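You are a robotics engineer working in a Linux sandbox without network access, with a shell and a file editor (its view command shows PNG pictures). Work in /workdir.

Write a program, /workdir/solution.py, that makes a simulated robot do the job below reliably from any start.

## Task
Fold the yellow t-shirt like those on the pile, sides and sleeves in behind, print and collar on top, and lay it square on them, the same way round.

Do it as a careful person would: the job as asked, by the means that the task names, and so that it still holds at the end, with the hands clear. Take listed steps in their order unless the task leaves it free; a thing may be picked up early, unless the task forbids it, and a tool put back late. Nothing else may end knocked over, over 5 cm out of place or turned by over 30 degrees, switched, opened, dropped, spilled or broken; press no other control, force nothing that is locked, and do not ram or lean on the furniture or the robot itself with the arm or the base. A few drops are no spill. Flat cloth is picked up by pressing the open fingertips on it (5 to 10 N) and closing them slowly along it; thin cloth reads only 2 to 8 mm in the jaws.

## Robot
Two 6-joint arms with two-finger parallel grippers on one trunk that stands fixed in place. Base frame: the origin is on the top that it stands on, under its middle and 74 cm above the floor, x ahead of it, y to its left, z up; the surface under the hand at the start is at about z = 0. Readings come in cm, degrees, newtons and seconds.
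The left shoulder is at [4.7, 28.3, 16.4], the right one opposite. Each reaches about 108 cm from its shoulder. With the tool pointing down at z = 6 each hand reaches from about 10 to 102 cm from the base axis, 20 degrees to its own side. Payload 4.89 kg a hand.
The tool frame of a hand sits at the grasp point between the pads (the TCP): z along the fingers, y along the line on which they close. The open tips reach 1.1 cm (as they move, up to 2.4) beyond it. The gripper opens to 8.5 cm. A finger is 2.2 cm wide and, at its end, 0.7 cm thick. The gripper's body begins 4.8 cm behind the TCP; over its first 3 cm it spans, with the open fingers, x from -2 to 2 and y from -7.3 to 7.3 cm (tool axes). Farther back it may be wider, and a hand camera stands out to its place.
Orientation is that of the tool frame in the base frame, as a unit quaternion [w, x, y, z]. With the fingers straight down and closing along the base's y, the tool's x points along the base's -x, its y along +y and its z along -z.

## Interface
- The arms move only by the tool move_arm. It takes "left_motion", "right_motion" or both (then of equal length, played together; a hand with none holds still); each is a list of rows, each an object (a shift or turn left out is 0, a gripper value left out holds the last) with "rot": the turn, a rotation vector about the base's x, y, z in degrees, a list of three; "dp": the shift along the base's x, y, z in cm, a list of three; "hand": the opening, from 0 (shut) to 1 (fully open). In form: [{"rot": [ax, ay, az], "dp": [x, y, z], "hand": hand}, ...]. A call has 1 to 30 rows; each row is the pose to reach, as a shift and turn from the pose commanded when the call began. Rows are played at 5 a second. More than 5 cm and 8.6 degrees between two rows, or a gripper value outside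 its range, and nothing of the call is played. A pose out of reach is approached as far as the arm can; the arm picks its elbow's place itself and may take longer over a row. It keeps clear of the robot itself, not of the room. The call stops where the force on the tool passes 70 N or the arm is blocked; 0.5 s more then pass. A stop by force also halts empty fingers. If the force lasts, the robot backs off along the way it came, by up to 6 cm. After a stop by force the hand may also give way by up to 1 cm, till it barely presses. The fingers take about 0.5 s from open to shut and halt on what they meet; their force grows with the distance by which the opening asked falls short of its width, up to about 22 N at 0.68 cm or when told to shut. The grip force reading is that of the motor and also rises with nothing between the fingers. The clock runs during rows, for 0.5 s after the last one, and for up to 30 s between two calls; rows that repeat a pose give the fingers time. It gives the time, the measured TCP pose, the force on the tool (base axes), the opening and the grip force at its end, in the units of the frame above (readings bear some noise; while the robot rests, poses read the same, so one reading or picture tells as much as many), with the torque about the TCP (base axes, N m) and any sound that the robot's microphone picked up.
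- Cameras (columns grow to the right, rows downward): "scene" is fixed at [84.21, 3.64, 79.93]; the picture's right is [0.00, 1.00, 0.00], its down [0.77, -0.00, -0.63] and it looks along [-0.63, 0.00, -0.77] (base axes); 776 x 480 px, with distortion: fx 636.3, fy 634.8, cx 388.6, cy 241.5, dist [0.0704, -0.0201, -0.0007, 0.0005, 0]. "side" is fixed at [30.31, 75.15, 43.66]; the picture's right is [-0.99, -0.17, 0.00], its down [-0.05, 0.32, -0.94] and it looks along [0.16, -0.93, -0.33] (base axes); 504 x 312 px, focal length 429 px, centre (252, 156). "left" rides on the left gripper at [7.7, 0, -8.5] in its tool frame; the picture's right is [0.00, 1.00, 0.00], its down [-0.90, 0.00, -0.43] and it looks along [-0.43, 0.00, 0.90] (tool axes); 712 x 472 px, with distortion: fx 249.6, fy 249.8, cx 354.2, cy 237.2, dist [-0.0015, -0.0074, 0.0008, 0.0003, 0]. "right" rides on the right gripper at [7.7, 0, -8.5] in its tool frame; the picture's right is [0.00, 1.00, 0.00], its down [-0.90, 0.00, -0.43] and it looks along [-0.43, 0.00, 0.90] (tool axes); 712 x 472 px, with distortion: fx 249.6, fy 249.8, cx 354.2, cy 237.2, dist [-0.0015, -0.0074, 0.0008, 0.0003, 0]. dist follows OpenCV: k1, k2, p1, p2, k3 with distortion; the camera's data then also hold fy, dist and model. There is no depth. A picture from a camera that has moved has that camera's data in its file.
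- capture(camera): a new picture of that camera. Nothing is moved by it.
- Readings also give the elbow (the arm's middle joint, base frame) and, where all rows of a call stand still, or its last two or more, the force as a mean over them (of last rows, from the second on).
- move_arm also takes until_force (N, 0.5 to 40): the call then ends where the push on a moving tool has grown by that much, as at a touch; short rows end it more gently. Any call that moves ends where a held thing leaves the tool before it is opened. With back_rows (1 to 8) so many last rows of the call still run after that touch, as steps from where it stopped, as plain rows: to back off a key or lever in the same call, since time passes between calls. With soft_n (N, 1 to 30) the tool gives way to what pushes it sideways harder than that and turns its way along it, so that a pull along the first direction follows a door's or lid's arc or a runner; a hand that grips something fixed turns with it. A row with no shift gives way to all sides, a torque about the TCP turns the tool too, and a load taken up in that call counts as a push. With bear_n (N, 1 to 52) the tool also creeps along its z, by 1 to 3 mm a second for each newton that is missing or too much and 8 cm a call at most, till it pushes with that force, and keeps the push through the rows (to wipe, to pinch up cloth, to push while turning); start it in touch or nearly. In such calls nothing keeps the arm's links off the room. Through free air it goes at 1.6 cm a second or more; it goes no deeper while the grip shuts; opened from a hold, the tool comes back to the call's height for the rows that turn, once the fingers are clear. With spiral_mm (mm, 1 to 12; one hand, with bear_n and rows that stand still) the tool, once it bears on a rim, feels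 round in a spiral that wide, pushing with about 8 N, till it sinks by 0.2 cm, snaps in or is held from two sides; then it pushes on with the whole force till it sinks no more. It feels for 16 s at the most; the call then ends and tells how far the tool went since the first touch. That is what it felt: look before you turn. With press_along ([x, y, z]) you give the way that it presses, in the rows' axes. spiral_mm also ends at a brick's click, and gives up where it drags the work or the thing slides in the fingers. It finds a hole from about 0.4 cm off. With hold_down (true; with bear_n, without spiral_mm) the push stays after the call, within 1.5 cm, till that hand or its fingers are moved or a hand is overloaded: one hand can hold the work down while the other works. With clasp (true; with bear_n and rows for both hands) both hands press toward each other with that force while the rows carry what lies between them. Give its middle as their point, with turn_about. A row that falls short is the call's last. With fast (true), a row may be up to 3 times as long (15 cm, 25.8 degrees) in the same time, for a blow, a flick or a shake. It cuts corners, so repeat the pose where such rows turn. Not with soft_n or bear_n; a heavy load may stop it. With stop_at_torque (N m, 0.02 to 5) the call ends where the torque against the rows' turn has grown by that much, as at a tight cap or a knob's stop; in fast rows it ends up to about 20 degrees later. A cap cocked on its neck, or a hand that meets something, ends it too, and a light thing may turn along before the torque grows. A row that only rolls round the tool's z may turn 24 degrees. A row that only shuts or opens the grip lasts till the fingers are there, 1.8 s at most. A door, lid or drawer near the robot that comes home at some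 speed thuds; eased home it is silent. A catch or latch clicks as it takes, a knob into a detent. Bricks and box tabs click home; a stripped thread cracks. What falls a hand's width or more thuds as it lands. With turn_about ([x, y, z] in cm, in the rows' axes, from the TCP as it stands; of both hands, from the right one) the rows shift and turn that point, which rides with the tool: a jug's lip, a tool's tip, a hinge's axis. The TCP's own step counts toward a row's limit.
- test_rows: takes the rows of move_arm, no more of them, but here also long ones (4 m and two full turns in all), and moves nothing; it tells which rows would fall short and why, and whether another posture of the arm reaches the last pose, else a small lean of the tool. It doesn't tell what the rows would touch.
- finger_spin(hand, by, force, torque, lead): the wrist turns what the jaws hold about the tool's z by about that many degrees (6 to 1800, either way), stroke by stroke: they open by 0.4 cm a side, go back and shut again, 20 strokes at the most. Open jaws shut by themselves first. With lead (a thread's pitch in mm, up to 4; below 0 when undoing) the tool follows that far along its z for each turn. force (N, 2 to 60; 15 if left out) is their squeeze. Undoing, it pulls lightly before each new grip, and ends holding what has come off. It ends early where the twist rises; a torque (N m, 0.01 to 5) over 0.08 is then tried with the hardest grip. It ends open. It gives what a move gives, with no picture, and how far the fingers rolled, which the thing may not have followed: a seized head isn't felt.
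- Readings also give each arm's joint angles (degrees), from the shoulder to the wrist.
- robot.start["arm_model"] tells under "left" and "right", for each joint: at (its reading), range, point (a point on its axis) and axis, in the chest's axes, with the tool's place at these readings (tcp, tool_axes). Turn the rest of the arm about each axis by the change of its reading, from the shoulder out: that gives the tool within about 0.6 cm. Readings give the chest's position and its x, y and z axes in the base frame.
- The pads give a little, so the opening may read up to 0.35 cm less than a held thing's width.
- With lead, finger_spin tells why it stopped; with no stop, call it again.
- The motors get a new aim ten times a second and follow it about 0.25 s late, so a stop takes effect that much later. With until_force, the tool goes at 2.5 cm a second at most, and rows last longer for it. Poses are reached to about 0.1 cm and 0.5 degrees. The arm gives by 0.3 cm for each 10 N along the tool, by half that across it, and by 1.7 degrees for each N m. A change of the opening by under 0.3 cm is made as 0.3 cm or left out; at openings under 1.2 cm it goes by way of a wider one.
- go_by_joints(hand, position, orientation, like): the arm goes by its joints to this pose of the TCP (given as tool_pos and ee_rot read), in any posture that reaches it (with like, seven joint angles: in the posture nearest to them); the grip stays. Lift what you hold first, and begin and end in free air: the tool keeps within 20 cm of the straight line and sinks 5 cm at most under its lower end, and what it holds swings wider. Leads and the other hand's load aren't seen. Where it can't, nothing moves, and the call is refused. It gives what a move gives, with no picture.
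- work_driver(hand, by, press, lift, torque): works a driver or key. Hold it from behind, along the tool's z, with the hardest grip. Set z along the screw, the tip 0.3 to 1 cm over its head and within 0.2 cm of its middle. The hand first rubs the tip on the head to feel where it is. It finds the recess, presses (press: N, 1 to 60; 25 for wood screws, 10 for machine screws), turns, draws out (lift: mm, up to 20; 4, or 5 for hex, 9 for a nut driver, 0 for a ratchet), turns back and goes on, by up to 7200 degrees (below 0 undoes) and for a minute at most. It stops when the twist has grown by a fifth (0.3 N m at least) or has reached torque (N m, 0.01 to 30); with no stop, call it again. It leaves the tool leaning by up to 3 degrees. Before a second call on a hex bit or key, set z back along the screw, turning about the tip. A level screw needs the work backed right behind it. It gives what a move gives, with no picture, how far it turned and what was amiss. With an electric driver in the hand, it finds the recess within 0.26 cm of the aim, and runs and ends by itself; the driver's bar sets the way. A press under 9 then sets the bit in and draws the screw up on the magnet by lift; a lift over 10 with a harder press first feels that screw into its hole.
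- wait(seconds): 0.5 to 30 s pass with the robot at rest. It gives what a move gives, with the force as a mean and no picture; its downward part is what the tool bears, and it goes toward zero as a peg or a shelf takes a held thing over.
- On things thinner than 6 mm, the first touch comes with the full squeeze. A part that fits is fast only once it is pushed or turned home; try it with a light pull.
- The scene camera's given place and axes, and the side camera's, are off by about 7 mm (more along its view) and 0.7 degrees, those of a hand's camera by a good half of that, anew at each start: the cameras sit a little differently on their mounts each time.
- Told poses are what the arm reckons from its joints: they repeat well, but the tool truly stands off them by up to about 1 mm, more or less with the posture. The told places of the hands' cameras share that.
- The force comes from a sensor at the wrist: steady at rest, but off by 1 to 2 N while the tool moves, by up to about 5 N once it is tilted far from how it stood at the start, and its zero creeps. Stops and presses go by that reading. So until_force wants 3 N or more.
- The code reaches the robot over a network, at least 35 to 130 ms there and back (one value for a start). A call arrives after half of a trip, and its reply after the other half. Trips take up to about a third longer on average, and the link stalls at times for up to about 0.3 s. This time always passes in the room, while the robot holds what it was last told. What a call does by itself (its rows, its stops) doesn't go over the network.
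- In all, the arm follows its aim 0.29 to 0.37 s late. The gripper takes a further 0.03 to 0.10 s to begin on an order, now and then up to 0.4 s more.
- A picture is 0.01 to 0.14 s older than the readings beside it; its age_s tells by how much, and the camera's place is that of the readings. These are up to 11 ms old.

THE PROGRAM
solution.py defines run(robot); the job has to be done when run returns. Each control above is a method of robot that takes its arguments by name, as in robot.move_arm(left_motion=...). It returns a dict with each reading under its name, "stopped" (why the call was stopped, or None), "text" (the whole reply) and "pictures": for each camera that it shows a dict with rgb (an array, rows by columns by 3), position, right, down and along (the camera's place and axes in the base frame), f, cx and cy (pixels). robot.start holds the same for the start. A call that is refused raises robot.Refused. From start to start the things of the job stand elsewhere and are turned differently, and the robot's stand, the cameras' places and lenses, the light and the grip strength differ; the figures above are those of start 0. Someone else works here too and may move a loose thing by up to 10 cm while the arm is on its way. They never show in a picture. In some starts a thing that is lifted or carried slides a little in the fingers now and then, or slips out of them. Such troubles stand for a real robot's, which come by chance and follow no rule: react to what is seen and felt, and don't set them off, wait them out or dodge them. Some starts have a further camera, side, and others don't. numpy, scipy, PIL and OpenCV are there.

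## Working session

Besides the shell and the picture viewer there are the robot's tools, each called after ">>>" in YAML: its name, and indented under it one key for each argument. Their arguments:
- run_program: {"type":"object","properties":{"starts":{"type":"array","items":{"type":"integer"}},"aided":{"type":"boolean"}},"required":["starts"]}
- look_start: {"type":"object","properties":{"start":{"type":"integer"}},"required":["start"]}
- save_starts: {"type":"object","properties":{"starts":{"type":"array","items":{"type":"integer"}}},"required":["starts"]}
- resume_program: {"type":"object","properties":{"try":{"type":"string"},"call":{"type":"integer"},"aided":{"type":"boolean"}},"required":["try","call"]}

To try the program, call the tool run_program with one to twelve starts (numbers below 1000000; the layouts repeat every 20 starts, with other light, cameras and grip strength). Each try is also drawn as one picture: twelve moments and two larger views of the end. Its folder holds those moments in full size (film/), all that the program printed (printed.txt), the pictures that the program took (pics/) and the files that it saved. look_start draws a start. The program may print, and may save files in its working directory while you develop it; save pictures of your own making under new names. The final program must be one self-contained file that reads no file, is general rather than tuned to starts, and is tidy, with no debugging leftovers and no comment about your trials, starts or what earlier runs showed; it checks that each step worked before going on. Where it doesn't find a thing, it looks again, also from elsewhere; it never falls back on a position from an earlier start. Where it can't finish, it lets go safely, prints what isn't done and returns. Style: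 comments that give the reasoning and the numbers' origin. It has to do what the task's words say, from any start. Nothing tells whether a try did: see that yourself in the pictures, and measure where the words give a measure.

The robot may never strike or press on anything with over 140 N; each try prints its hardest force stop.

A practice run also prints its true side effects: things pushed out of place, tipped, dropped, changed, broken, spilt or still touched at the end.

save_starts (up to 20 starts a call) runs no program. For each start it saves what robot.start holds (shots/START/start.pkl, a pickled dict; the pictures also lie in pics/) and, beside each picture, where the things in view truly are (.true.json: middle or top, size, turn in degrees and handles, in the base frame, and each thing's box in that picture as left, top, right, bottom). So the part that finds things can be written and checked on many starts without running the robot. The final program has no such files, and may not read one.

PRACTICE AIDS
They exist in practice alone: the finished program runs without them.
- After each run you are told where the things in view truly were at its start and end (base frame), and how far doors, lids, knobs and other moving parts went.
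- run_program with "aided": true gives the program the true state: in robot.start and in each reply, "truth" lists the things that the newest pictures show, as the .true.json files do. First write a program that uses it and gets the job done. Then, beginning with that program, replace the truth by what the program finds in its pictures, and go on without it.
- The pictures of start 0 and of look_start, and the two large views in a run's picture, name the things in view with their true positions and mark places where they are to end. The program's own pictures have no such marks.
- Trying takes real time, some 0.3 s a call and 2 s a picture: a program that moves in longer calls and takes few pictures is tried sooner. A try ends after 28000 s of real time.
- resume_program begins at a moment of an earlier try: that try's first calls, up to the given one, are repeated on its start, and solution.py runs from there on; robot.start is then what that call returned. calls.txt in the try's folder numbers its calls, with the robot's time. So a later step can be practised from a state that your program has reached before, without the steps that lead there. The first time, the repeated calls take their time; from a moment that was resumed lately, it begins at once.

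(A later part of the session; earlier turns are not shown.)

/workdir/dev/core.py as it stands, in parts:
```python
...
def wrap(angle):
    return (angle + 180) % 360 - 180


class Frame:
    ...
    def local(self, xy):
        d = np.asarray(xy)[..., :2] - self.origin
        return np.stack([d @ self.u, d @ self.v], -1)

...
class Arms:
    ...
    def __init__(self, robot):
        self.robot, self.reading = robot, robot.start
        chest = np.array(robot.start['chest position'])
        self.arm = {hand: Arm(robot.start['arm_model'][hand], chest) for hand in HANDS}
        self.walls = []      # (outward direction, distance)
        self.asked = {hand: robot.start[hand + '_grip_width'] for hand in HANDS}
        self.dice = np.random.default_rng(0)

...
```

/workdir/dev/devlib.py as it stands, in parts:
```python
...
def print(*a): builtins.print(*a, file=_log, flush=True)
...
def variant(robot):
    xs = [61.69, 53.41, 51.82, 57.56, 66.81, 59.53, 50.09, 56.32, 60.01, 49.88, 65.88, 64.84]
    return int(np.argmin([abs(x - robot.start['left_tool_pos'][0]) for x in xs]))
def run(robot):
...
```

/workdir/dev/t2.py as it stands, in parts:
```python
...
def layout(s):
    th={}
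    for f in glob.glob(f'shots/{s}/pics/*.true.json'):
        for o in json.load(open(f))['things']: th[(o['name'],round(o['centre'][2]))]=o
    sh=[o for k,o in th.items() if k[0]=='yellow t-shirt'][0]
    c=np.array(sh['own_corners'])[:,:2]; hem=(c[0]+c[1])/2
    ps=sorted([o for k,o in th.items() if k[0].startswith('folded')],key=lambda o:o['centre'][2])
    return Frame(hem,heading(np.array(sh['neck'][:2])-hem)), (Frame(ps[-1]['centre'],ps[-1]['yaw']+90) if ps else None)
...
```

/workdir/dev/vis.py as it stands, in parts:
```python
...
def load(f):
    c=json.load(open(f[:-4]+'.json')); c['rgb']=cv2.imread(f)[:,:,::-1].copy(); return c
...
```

```bash
cd /workdir; cat dev/t7.py; cat dev/t8.py; cat dev/t2.py; cat dev/e9.py; cat dev/g2.py; cat dev/top.py dev/seq.py dev/mont.py dev/vis.py; ls runs | tail -30
```

```text
src=open('dev/t2.py').read(); exec(src[:src.index("if __name__")]); exec(open('dev/see.py').read())
import time
np.set_printoptions(precision=1,suppress=True,linewidth=200)
for s in list(range(20))+list(range(20,240,20)):
    st=pickle.load(open(f'shots/{s}/start.pkl','rb')); F,P=layout(s); t=time.time()
    views=[TopView(c,(30,0),80,0.3,0.8) for k,c in st['pictures'].items() if k!='side']
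    G=search_shirt(views); G=fit_outline(views,G,outline(),(2.5,1.)); w=find_wall(views)
    print(s,F.local(G(20,0))-[20,0],round(wrap(G.yaw-F.yaw),1),np.round(agreement(views,G,outline(),2),2)*100,'wall',round(heading(w[0])),round(w[1]),round(time.time()-t,1))
src=open('dev/t2.py').read(); exec(src[:src.index("if __name__")]); exec(open('dev/g3.py').read())
def sp(F,sg,apart,tilt,fs=0,fh=0,pre=0):
    b,w=side_plan(F,sg,dict(BASE,tilt=tilt)); near='left' if sg>0 else 'right'; ways={}
    for h in b:
        W=np.vstack([b[h][0],w[h][1::2]]); t=np.linspace(0,1,len(W))
        if h==near: W[:,4:6]-=np.outer(np.maximum(t,pre),F.u)*apart; W[:,3]+=fs
        else: W[:,3]+=fh
        ways[h]=W
    m=A.margins(ways); k=min(m,key=m.get); return m[k],k
for name,wall in (('none',[]),('4',[(unit(-45),53)])):
  A.walls=wall
  for label,opts in (('nominal',[(0,40)]),('apart',[(0,40),(15,40)]),('apart+tilt',[(0,40),(15,40),(15,28),(0,28)]),):
    print(name,label,'rows y, columns yaw',list(range(-20,31,10)))
    for x in (18,24):
      for y in (-8,0,6,12,18):
        print(x,y,*[f"{m:5.1f}{k.split()[0][0]}{k.split()[1][:2]}" for yaw in range(-20,31,10) for F in [Frame((x+20,y),yaw).moved(-20)] for m,k in [min(max(sp(F,sg,*o) for o in opts) for sg in (1,-1))]])
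import sys,pickle,json,glob
exec(open('dev/core.py').read()); exec(open('dev/g1.py').read())
class R: pass
def layout(s):
    th={}
    for f in glob.glob(f'shots/{s}/pics/*.true.json'):
        for o in json.load(open(f))['things']: th[(o['name'],round(o['centre'][2]))]=o
    sh=[o for k,o in th.items() if k[0]=='yellow t-shirt'][0]
    c=np.array(sh['own_corners'])[:,:2]; hem=(c[0]+c[1])/2
    ps=sorted([o for k,o in th.items() if k[0].startswith('folded')],key=lambda o:o['centre'][2])
    return Frame(hem,heading(np.array(sh['neck'][:2])-hem)), (Frame(ps[-1]['centre'],ps[-1]['yaw']+90) if ps else None)
r=R(); r.start=pickle.load(open('shots/0/start.pkl','rb')); A=Arms(r)
def chk(plan):
    b=plan[0]; ways={h:np.vstack([b[h][0],b[h][1]]+[w[h] for w in plan[1:]]) for h in b}
    m=A.margins(rows_through(ways,4)); k=min(m,key=m.get); return f'{k:>13s} {m[k]:5.1f}'
if __name__=='__main__':
  for s in range(20):
    F,P=layout(s); V=BASE; out=[chk(side_plan(F,1,V)),chk(side_plan(F,-1,V)),chk(half_plan(F,V))]
    B=F.moved(18.5)
    if P:
        G=P.moved(-9.9); out+=[chk(turn_plan(B,19,G,4.1,V)),chk(turn_plan(B,19,B,0,V)),chk(carry_plan(B,19,G,4.1,V))]
    print(s,' |'.join(out))
VARS = [dict(eins=5.5, etilt=20, ev=7.3), dict(eins=6.3, etilt=20), dict(eins=5.5, etilt=10, ev=7.3), dict(eins=5.5, etilt=30), dict(eins=5.5, etilt=20, hu=34.5), dict(eins=5.5, etilt=30, hu=32.5, ev=7.3), dict(eins=6.3, etilt=0, ev=7),
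        dict(seq='S3', kins=5, last='flat', cins=3.5, ctilt=30, um=10.5, spread=-0.5, spread2=0.5), dict(seq='S3', last='flat'), dict(seq='S3', last='flat', cins=3, ctilt=20, um=12), dict(seq='S3', last='flat', kins=4.5, cins=4.5, ctilt=40, um=11, spread=0.5, spread2=1.2), dict(seq='S3', last='flat', cins=4.5, ctilt=15, um=11)]
def main(robot):
    A = Arms(robot); F = true_shirt(A); P = true_pile(A)
    V = dict(BASE, **VARS[variant(robot)]); print(VARS[variant(robot)]); s = 1
    fold(A, side_plan(F, s, V))
    F = F.moved(-0.55, 0.5 * s)
    fold(A, side_plan(F, -s, V)); report(A, F)
    F = true_shirt(A).moved(-0.3); G = P.moved(-9.9)
    if V['seq'] == 'S2':
        fold(A, half_plan(F, V)); report(A, F); B, L, W = look(A, F, 28, F.yaw)
    else:
        fold(A, collar_plan(F, V)); report(A, F); B, L, W = look(A, F.moved(20, 0, 180), 10, F.yaw)
    c = B(L / 2, 0); to = np.array([42., -3.]); turn = wrap(-5 + (180 if V['seq'] == 'S2' else 0) - B.yaw)
    spin(A, c, turn, V['force'], 'right', to - c); B = Frame(to, B.yaw + turn).moved(-L / 2); report(A, B)
    B, L, W = look(A, B, L / 2, -5); V['L'] = L + (0.6 if V['seq'] == 'S2' else 0)
    if V['last'] == 'fold':
        opts = [(cap, ls, rs) for cap in (50, 40, 30, 20, 10) for ls in (0, 12, 24) for rs in (0, -12, 12)]; make = lambda o: foldedge_plan(B, G, 4.1, V, *o)
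    elif V['last'] == 'end':
        opts = [(cap, ls, rs) for cap in (50, 40, 30, 20, 10) for ls in (0, 12, 24) for rs in (0, -12, 12)]; make = lambda o: end_plan(B, G, 4.1, V, V['seq'] == 'S2', *o)
    else:
        opts = [(ls, rs, cl) for ls in (40, 30) for rs in (40, 30) for cl in (0, 180)]; make = lambda o: flat_plan(B, W, G, 4.1, V, *o)
    rooms = [plan_room(A, make(o)) for o in opts]; k = int(np.argmax([min(r[0], 0.5) for r in rooms])); print(opts[k], rooms[k])
    if V['last'] != 'flat': end_carry(A, make(opts[k]), V)
    else: flat_carry(A, make(opts[k]))
    final_look(A, P)


def edge_of(B, L, W, name):
    """edge middle and inward direction, length across"""
    return {'fold': (B(0, 0), B.u, L), 'right': (B(L / 2, -W / 2), B.v, W), 'left': (B(L / 2, W / 2), -B.v, W)}[name]
def scoop_plan(B, L, W, V):
    e, d, span = edge_of(B, L, W, V['edge']); t = V['ptilt']; w = V['w']; yaw = B.yaw + V['cyaw']
    if V['edge'] == 'fold': hb = bite(B(0, 7.3), B.u, B.yaw - 90, 3.2); lean = -B.v * 25 - B.u * 10
    else: hb = bite(B(0, -6.5), B.u, B.yaw - 90, 3.2); lean = B.u * 25 - B.v * 15
    up = altered(hb[1], B.u * V['hfwd'], z=V['hz'], lean=lean)
    def at(depth, w):   # lower fingertip this far under the edge
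        short = 1.3 * (w / JAWS) ** 3
        return pose(e + d * (depth + w / 2 * cosd(t) + short * sind(t)), 0.15 + (w / 2 + 0.7) * sind(t) - short * cosd(t), yaw, d * t, w)
    return hb, up, [altered(at(-4, w), rise=6), at(-3, w), at(V['depth'], w)], [at(V['depth'], x) for x in np.linspace(w, 0.6, 6)[1:]]
def scoop(A, B, L, W, V):
    hb, up, way, shut = scoop_plan(B, L, W, V)
    A.travel({'right': way[0], 'left': altered(hb[0], rise=5)})
    pinch(A, {'left': hb}, travel=False)
    A.move({'left': [up, up], 'right': way[:2]}, step=2); A.picture('right')
    A.move({'right': way[2]}, step=1.5); A.picture('right')
    A.move({'right': shut + [altered(shut[-1], opening=0)] * 2}); A.picture('right'); A.picture('side')
    A.move({'left': [altered(up, opening=2.5)] * 2 + [altered(up, B.v * 2, rise=6, opening=2.5), altered(up, B.v * 14, z=22, opening=2.5)]})
def hang_plan(p, B, L, W, G, top, V, held):
    e, d, span = edge_of(B, L, W, V['edge']); R = span - held; H = R + top + 3
    lift = [pose(p[:2] + d * R * 0.6 * (1 - cosd(a)), p[2] + (H - p[2]) * sind(a), p[YAW], p[4:6] * (1 - a / 90)) for a in np.linspace(0, 90, 11)[1:]]
    ge, gd, _ = edge_of(G, L, W, {'fold': 'fold', 'right': 'left', 'left': 'right'}[V['edge']])
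    yaw = p[YAW] + wrap(G.yaw - B.yaw) + (-180 if V['edge'] == 'fold' else 0)
    a0, a1 = span + V['over'], held + V['end']
    lay = [pose(ge + gd * (a0 + (a1 - a0) * sind(a)), top + V['lz'] + (R + V['dz'] - V['lz']) * cosd(a), yaw, gd * V['ltilt'] * a / 90) for a in np.linspace(0, 90, 17)]
    return lift, [altered(lift[-1], (lay[0][:2] - lift[-1][:2]) * t, yaw=p[YAW] + (yaw - p[YAW]) * t) for t in (0.33, 0.66, 1)], lay
def hang(A, B, L, W, G, V, held):
    lift, carry, lay = hang_plan(A.now('right'), B, L, W, G, 4.1, V, held)
    A.move({'right': lift}); A.picture('side'); A.picture('right')
    if V['diag']: A.move({'right': [lift[-1]] * 20})
    for p in carry: A.move({'right': p}, step=3)
    A.picture('side'); A.move({'right': lay[:10]}, step=2.5); A.picture('side'); A.move({'right': lay[10:]}, step=2.5); A.picture('side'); A.picture('right')
    let_go(A, ['right'], 3.2, V['back'])
BASE.update(edge='fold', mode='pinch', cyaw=90, w=7.5, depth=4.5, hz=6, hfwd=0.5, over=2, end=0, lz=1.2, dz=-1, ltilt=35, diag=0, back=4.5)
VARS = [dict(ptilt=20, pins=3.5, diag=1), dict(ptilt=30, pins=5.5, diag=1), dict(mode='scoop', ptilt=55, hz=3, depth=3.5, w=8.3, back=6),
        dict(mode='scoop', ptilt=55, hz=4, depth=3.5, w=8.3, back=6, over=4), dict(mode='scoop', ptilt=45, depth=2.5, back=5, hz=3, w=8.3), dict(mode='scoop', ptilt=60, depth=4.5, hz=3.5, w=8.3, back=7),
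        dict(edge='right', cyaw=0, ptilt=30, pins=4.5, ltilt=50), dict(edge='right', cyaw=0, ptilt=20, pins=5.5, over=5, ltilt=50), dict(edge='left', cyaw=0, ptilt=30, pins=4.5, first=-1, over=5),
        dict(edge='right', cyaw=0, mode='scoop', ptilt=55, hz=4, w=8.3, depth=4, back=7, ltilt=60), dict(edge='right', cyaw=0, mode='scoop', ptilt=55, depth=3, back=6, hz=5.5, w=8.3, over=5, ltilt=50), dict(ptilt=40, pins=5, over=5)]
import sys,glob; sys.path.insert(0,'dev')
from vis import *
# usage: top.py run cam index(list, negative from the end) x y yaw u0 u1 v0 v1 z res cols
run,cam=sys.argv[1:3]; idx=[int(i) for i in sys.argv[3].split(',')]; x,y,yaw,u0,u1,v0,v1,z,res,cols=map(float,sys.argv[4:14]); cols=int(cols)
ims=[]
for i in idx:
  for d in sorted(glob.glob(f'runs/{run}_*'),key=lambda s:int(s.split('start')[-1].split('_')[0])):
    fs=sorted(glob.glob(f'{d}/pics/*_{cam}.png'))
    try: f=fs[i]
    except IndexError: continue
    im=ortho(load(f),[x,y],yaw,(u0,u1),(v0,v1),z=z,res=res); cv2.putText(im,d.split('start')[-1],(30,35),0,0.7,(255,0,0),2); ims.append(im)
while len(ims)%cols: ims.append(np.zeros_like(ims[0]))
save('pics/m.png',np.vstack([np.hstack(ims[i:i+cols]) for i in range(0,len(ims),cols)]))
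import sys,glob,cv2,numpy as np
# usage: seq.py run cam idxlist width starts...   one row a start
run,cam,idx,w=sys.argv[1],sys.argv[2],[int(i) for i in sys.argv[3].split(',')],int(sys.argv[4]); rows=[]
for s in sys.argv[5:]:
    fs=sorted(glob.glob(f'runs/{run}_start{s}/pics/*_{cam}.png')); r=[]
    for i in idx:
        try: im=cv2.imread(fs[i]); n=fs[i].split('/')[-1][:3]
        except IndexError: im=np.zeros((472,712,3),np.uint8); n=''
        im=cv2.resize(im[20:400,110:602],(w,int(w*380/492)),interpolation=cv2.INTER_AREA); cv2.putText(im,f'{s} {n}',(3,14),0,0.5,(255,255,255),1); r.append(im)
    rows.append(np.hstack(r))
cv2.imwrite('pics/m.png',np.vstack(rows))
import sys,cv2,numpy as np,glob,os
# usage: mont.py out cols width files...
out,cols,w=sys.argv[1],int(sys.argv[2]),int(sys.argv[3]); fs=sys.argv[4:]
ims=[]
for f in fs:
    im=cv2.imread(f); h=int(w*im.shape[0]/im.shape[1]); im=cv2.resize(im,(w,h),interpolation=cv2.INTER_AREA if w<im.shape[1] else cv2.INTER_CUBIC)
    cv2.putText(im,'/'.join(f.split('/')[1:2]+f.split('/')[-1:])[:-4],(4,14),0,0.45,(255,255,255),1); ims.append(im)
H=max(i.shape[0] for i in ims); ims=[np.vstack([i,np.zeros((H-i.shape[0],w,3),np.uint8)]) for i in ims]
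while len(ims)%cols: ims.append(np.zeros_like(ims[0]))
cv2.imwrite(out,np.vstack([np.hstack(ims[i:i+cols]) for i in range(0,len(ims),cols)]))
import numpy as np, cv2, json
def load(f):
    c=json.load(open(f[:-4]+'.json')); c['rgb']=cv2.imread(f)[:,:,::-1].copy(); return c
def project(c,P):
    d=np.asarray(P,float)-np.array(c['position']); z=d@np.array(c['along']); x=d@np.array(c['right'])/z; y=d@np.array(c['down'])/z
    k1,k2,p1,p2,k3=c.get('dist',[0]*5); r2=x*x+y*y; s=1+k1*r2+k2*r2*r2+k3*r2**3
    xd=x*s+2*p1*x*y+p2*(r2+2*x*x); yd=y*s+p1*(r2+2*y*y)+2*p2*x*y
    bad=(z<=0)|(r2>3.2)
    return np.where(bad,-1e4,c['f']*xd+c['cx']), np.where(bad,-1e4,c.get('fy',c['f'])*yd+c['cy'])
def ortho(c,o,yaw,ur,vr,z=0.3,res=15,grid=True):
    # picture: u up, v to the left (as seen from above)
    u=np.array([np.cos(np.radians(yaw)),np.sin(np.radians(yaw))]); v=np.array([-u[1],u[0]])
    U,V=np.meshgrid(np.arange(ur[1],ur[0],-1/res),np.arange(vr[1],vr[0],-1/res),indexing='ij')
    P=np.dstack([o[0]+U*u[0]+V*v[0],o[1]+U*u[1]+V*v[1],np.full_like(U,z)])
    x,y=project(c,P); im=cv2.remap(c['rgb'],x.astype('f4'),y.astype('f4'),cv2.INTER_CUBIC)
    if grid:
        ov=im.copy()
        for a in range(int(np.ceil(ur[0]/5))*5,int(ur[1])+1,5):
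            r=int((ur[1]-a)*res); cv2.line(ov,(0,r),(im.shape[1],r),(255,255,255),1); cv2.putText(im,str(a),(0,r-2),0,0.4,(255,255,255),1);cv2.putText(ov,str(a),(0,r-2),0,0.4,(255,255,255),1)
        for a in range(int(np.ceil(vr[0]/5))*5,int(vr[1])+1,5):
            r=int((vr[1]-a)*res); cv2.line(ov,(r,0),(r,im.shape[0]),(255,255,255),1); cv2.putText(im,str(a),(r+2,12),0,0.4,(255,255,255),1);cv2.putText(ov,str(a),(r+2,12),0,0.4,(255,255,255),1)
        im=cv2.addWeighted(im,0.7,ov,0.3,0)
    return im
def save(f,im): cv2.imwrite(f,np.ascontiguousarray(im[:,:,::-1]))
016_start20
016_start200
016_start220
016_start40
016_start60
016_start80
017_start0
017_start100
017_start120
017_start140
017_start160
017_start180
017_start20
017_start200
017_start220
017_start40
017_start60
017_start80
018_start0
018_start100
018_start120
018_start140
018_start160
018_start180
018_start20
018_start200
018_start220
018_start40
018_start60
018_start80
```

View /workdir/start0/pics/000_scene.png

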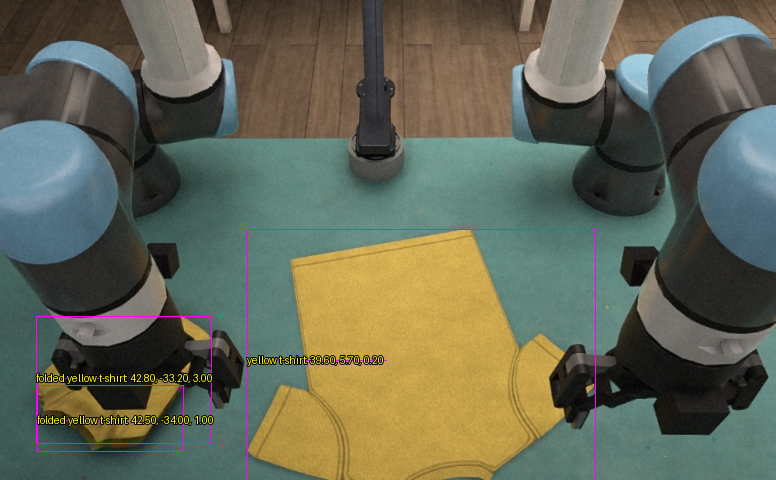

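```bash
cd /workdir; cat > dev/t9.py <<'E'
src=open('dev/t2.py').read(); exec(src[:src.index("if __name__")])
np.set_printoptions(precision=1,suppress=True,linewidth=200)
for s in range(20):
    F,P=layout(s); st=pickle.load(open(f'shots/{s}/start.pkl','rb'))
    print(s,F.origin,round(F.yaw),'pile',P and (P.origin,round(P.yaw)), 'rel',P and (F.local(P.origin),round(wrap(P.yaw-F.yaw))), list(st['pictures']), st['left_tool_pos'], st['right_tool_pos'], st['chest position'])
E
python3 dev/t9.py; python3 dev/mont.py pics/m.png 3 520 shots/4/pics/*scene.png shots/6/pics/*scene.png shots/12/pics/*scene.png shots/4/pics/*side.png shots/6/pics/*side.png shots/12/pics/*side.png; ls shots/4/pics shots/6/pics
```

```text
0 [19.6  1.3] 12 pile (array([ 42.8, -33.2]), -28) rel (array([ 15.3, -38.7]), -40) ['scene', 'right', 'left', 'side'] [61.69, 23.14, 29.35] [58.22, -17.7, 25.73] [0.0, 0.01, 16.42]
1 [16.8 13.9] 1 pile (array([ 46. , -28.3]), -6) rel (array([ 28.7, -42.6]), -7) ['scene', 'right', 'left', 'side'] [60.32, 44.15, 31.5] [55.86, -5.28, 29.55] [-0.01, 0.01, 16.4]
2 [27.1 -7.8] 9 pile (array([ 43.8, -39.1]), -17) rel (array([ 11.4, -33.6]), -26) ['scene', 'right', 'left', 'side'] [53.24, 17.7, 33.97] [49.23, -26.86, 33.19] [0.01, 0.0, 16.4]
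3 [12.8 -6.8] 2 pile (array([ 33.2, -44.9]), 27) rel (array([ 18.7, -39. ]), 25) ['scene', 'right', 'left', 'side'] [58.27, 15.87, 24.89] [63.25, -26.87, 27.96] [0.02, -0.02, 16.4]
4 [12.8 23.2] -53 pile None rel None ['scene', 'right', 'left', 'side'] [53.47, 41.91, 30.27] [47.21, -5.47, 34.03] [-0.01, -0.01, 16.41]
5 [23.9 11.8] -2 pile (array([ 28.3, -36.3]), 12) rel (array([  6., -48.]), 14) ['scene', 'right', 'left', 'side'] [49.83, 25.84, 28.36] [53.55, -16.7, 34.17] [0.0, -0.01, 16.4]
6 [21.2 22.6] -68 pile None rel None ['scene', 'right', 'left', 'side'] [60.14, 37.8, 23.54] [45.83, -12.4, 24.29] [0.02, -0.01, 16.4]
7 [18.  11.4] 1 pile (array([ 36.2, -30.7]), -4) rel (array([ 17.4, -42.5]), -5) ['scene', 'right', 'left', 'side'] [54.77, 44.97, 28.94] [55.68, -6.67, 26.29] [0.01, -0.01, 16.4]
8 [18. -1.] 8 pile (array([ 27.9, -30. ]), 36) rel (array([  5.6, -30.1]), 28) ['scene', 'right', 'left', 'side'] [66.96, 32.53, 25.37] [51.81, -21.45, 32.66] [0.0, 0.01, 16.4]
9 [11.6 -8.1] 8 pile (array([ 34.7, -49.1]), 19) rel (array([ 17.3, -43.7]), 11) ['scene', 'right', 'left', 'side'] [54.6, 13.1, 31.96] [50.17, -38.52, 23.33] [-0.01, -0.01, 16.42]
10 [22.8 -3.2] 20 pile (array([ 51.5, -39.5]), -20) rel (array([ 14.4, -44. ]), -40) ['scene', 'right', 'left', 'side'] [63.36, 24.71, 23.78] [53.04, -18.46, 28.78] [-0.01, -0.01, 16.41]
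11 [10.1  0. ] -8 pile (array([ 39.1, -39. ]), -9) rel (array([ 34. , -34.7]), -1) ['scene', 'right', 'left', 'side'] [61.9, 23.89, 26.21] [60.12, -33.95, 25.72] [0.02, 0.01, 16.38]
12 [20.9 14.8] -15 pile (array([ 27.3, -23.9]), -27) rel (array([ 16.5, -35.6]), -12) ['scene', 'right', 'left', 'side'] [62.07, 38.6, 27.94] [54.59, -12.97, 29.15] [0.0, 0.0, 16.39]
13 [12.2 -0.9] -7 pile (array([ 34.9, -45. ]), 7) rel (array([ 27.5, -41.2]), 14) ['scene', 'right', 'left', 'side'] [55.89, 4.85, 34.05] [50.66, -35.88, 24.25] [0.01, 0.01, 16.4]
14 [ 10.8 -10.8] 7 pile None rel None ['scene', 'right', 'left', 'side'] [64.0, 9.9, 26.61] [65.32, -28.17, 26.43] [0.01, 0.01, 16.4]
15 [15.7 -1.6] 1 pile (array([ 49. , -37.8]), -12) rel (array([ 32.9, -36.5]), -13) ['scene', 'right', 'left', 'side'] [58.13, 33.72, 24.04] [51.41, -22.37, 32.32] [-0.01, -0.0, 16.42]
16 [14.9 -5.8] -2 pile (array([ 35.9, -46.1]), 29) rel (array([ 22.6, -39.5]), 31) ['scene', 'right', 'left', 'side'] [63.55, 21.8, 28.22] [63.31, -24.97, 27.23] [0.01, -0.01, 16.39]
17 [16.2  5.8] -12 pile (array([ 33.7, -37.9]), 24) rel (array([ 26.4, -38.9]), 36) ['scene', 'right', 'left', 'side'] [62.51, 35.08, 32.5] [53.99, -15.52, 33.72] [-0.01, 0.01, 16.39]
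18 [20.4  3.8] -23 pile (array([ 32.9, -52.3]), 16) rel (array([ 33.6, -46.7]), 39) ['scene', 'right', 'left', 'side'] [55.75, 6.41, 30.86] [56.05, -36.51, 27.77] [-0.01, -0.0, 16.4]
19 [23.5 -0.4] -9 pile (array([ 51. , -43.9]), 29) rel (array([ 34. , -38.7]), 38) ['scene', 'right', 'left', 'side'] [54.2, 14.71, 32.27] [65.06, -38.1, 24.0] [0.01, -0.0, 16.41]
shots/4/pics:
000_left.json
000_left.png
000_left.true.json
000_right.json
000_right.png
000_right.true.json
000_scene.json
000_scene.png
000_scene.true.json
000_side.json
000_side.png
000_side.true.json

shots/6/pics:
000_left.json
000_left.png
000_left.true.json
000_right.json
000_right.png
000_right.true.json
000_scene.json
000_scene.png
000_scene.true.json
000_side.json
000_side.png
000_side.true.json
```

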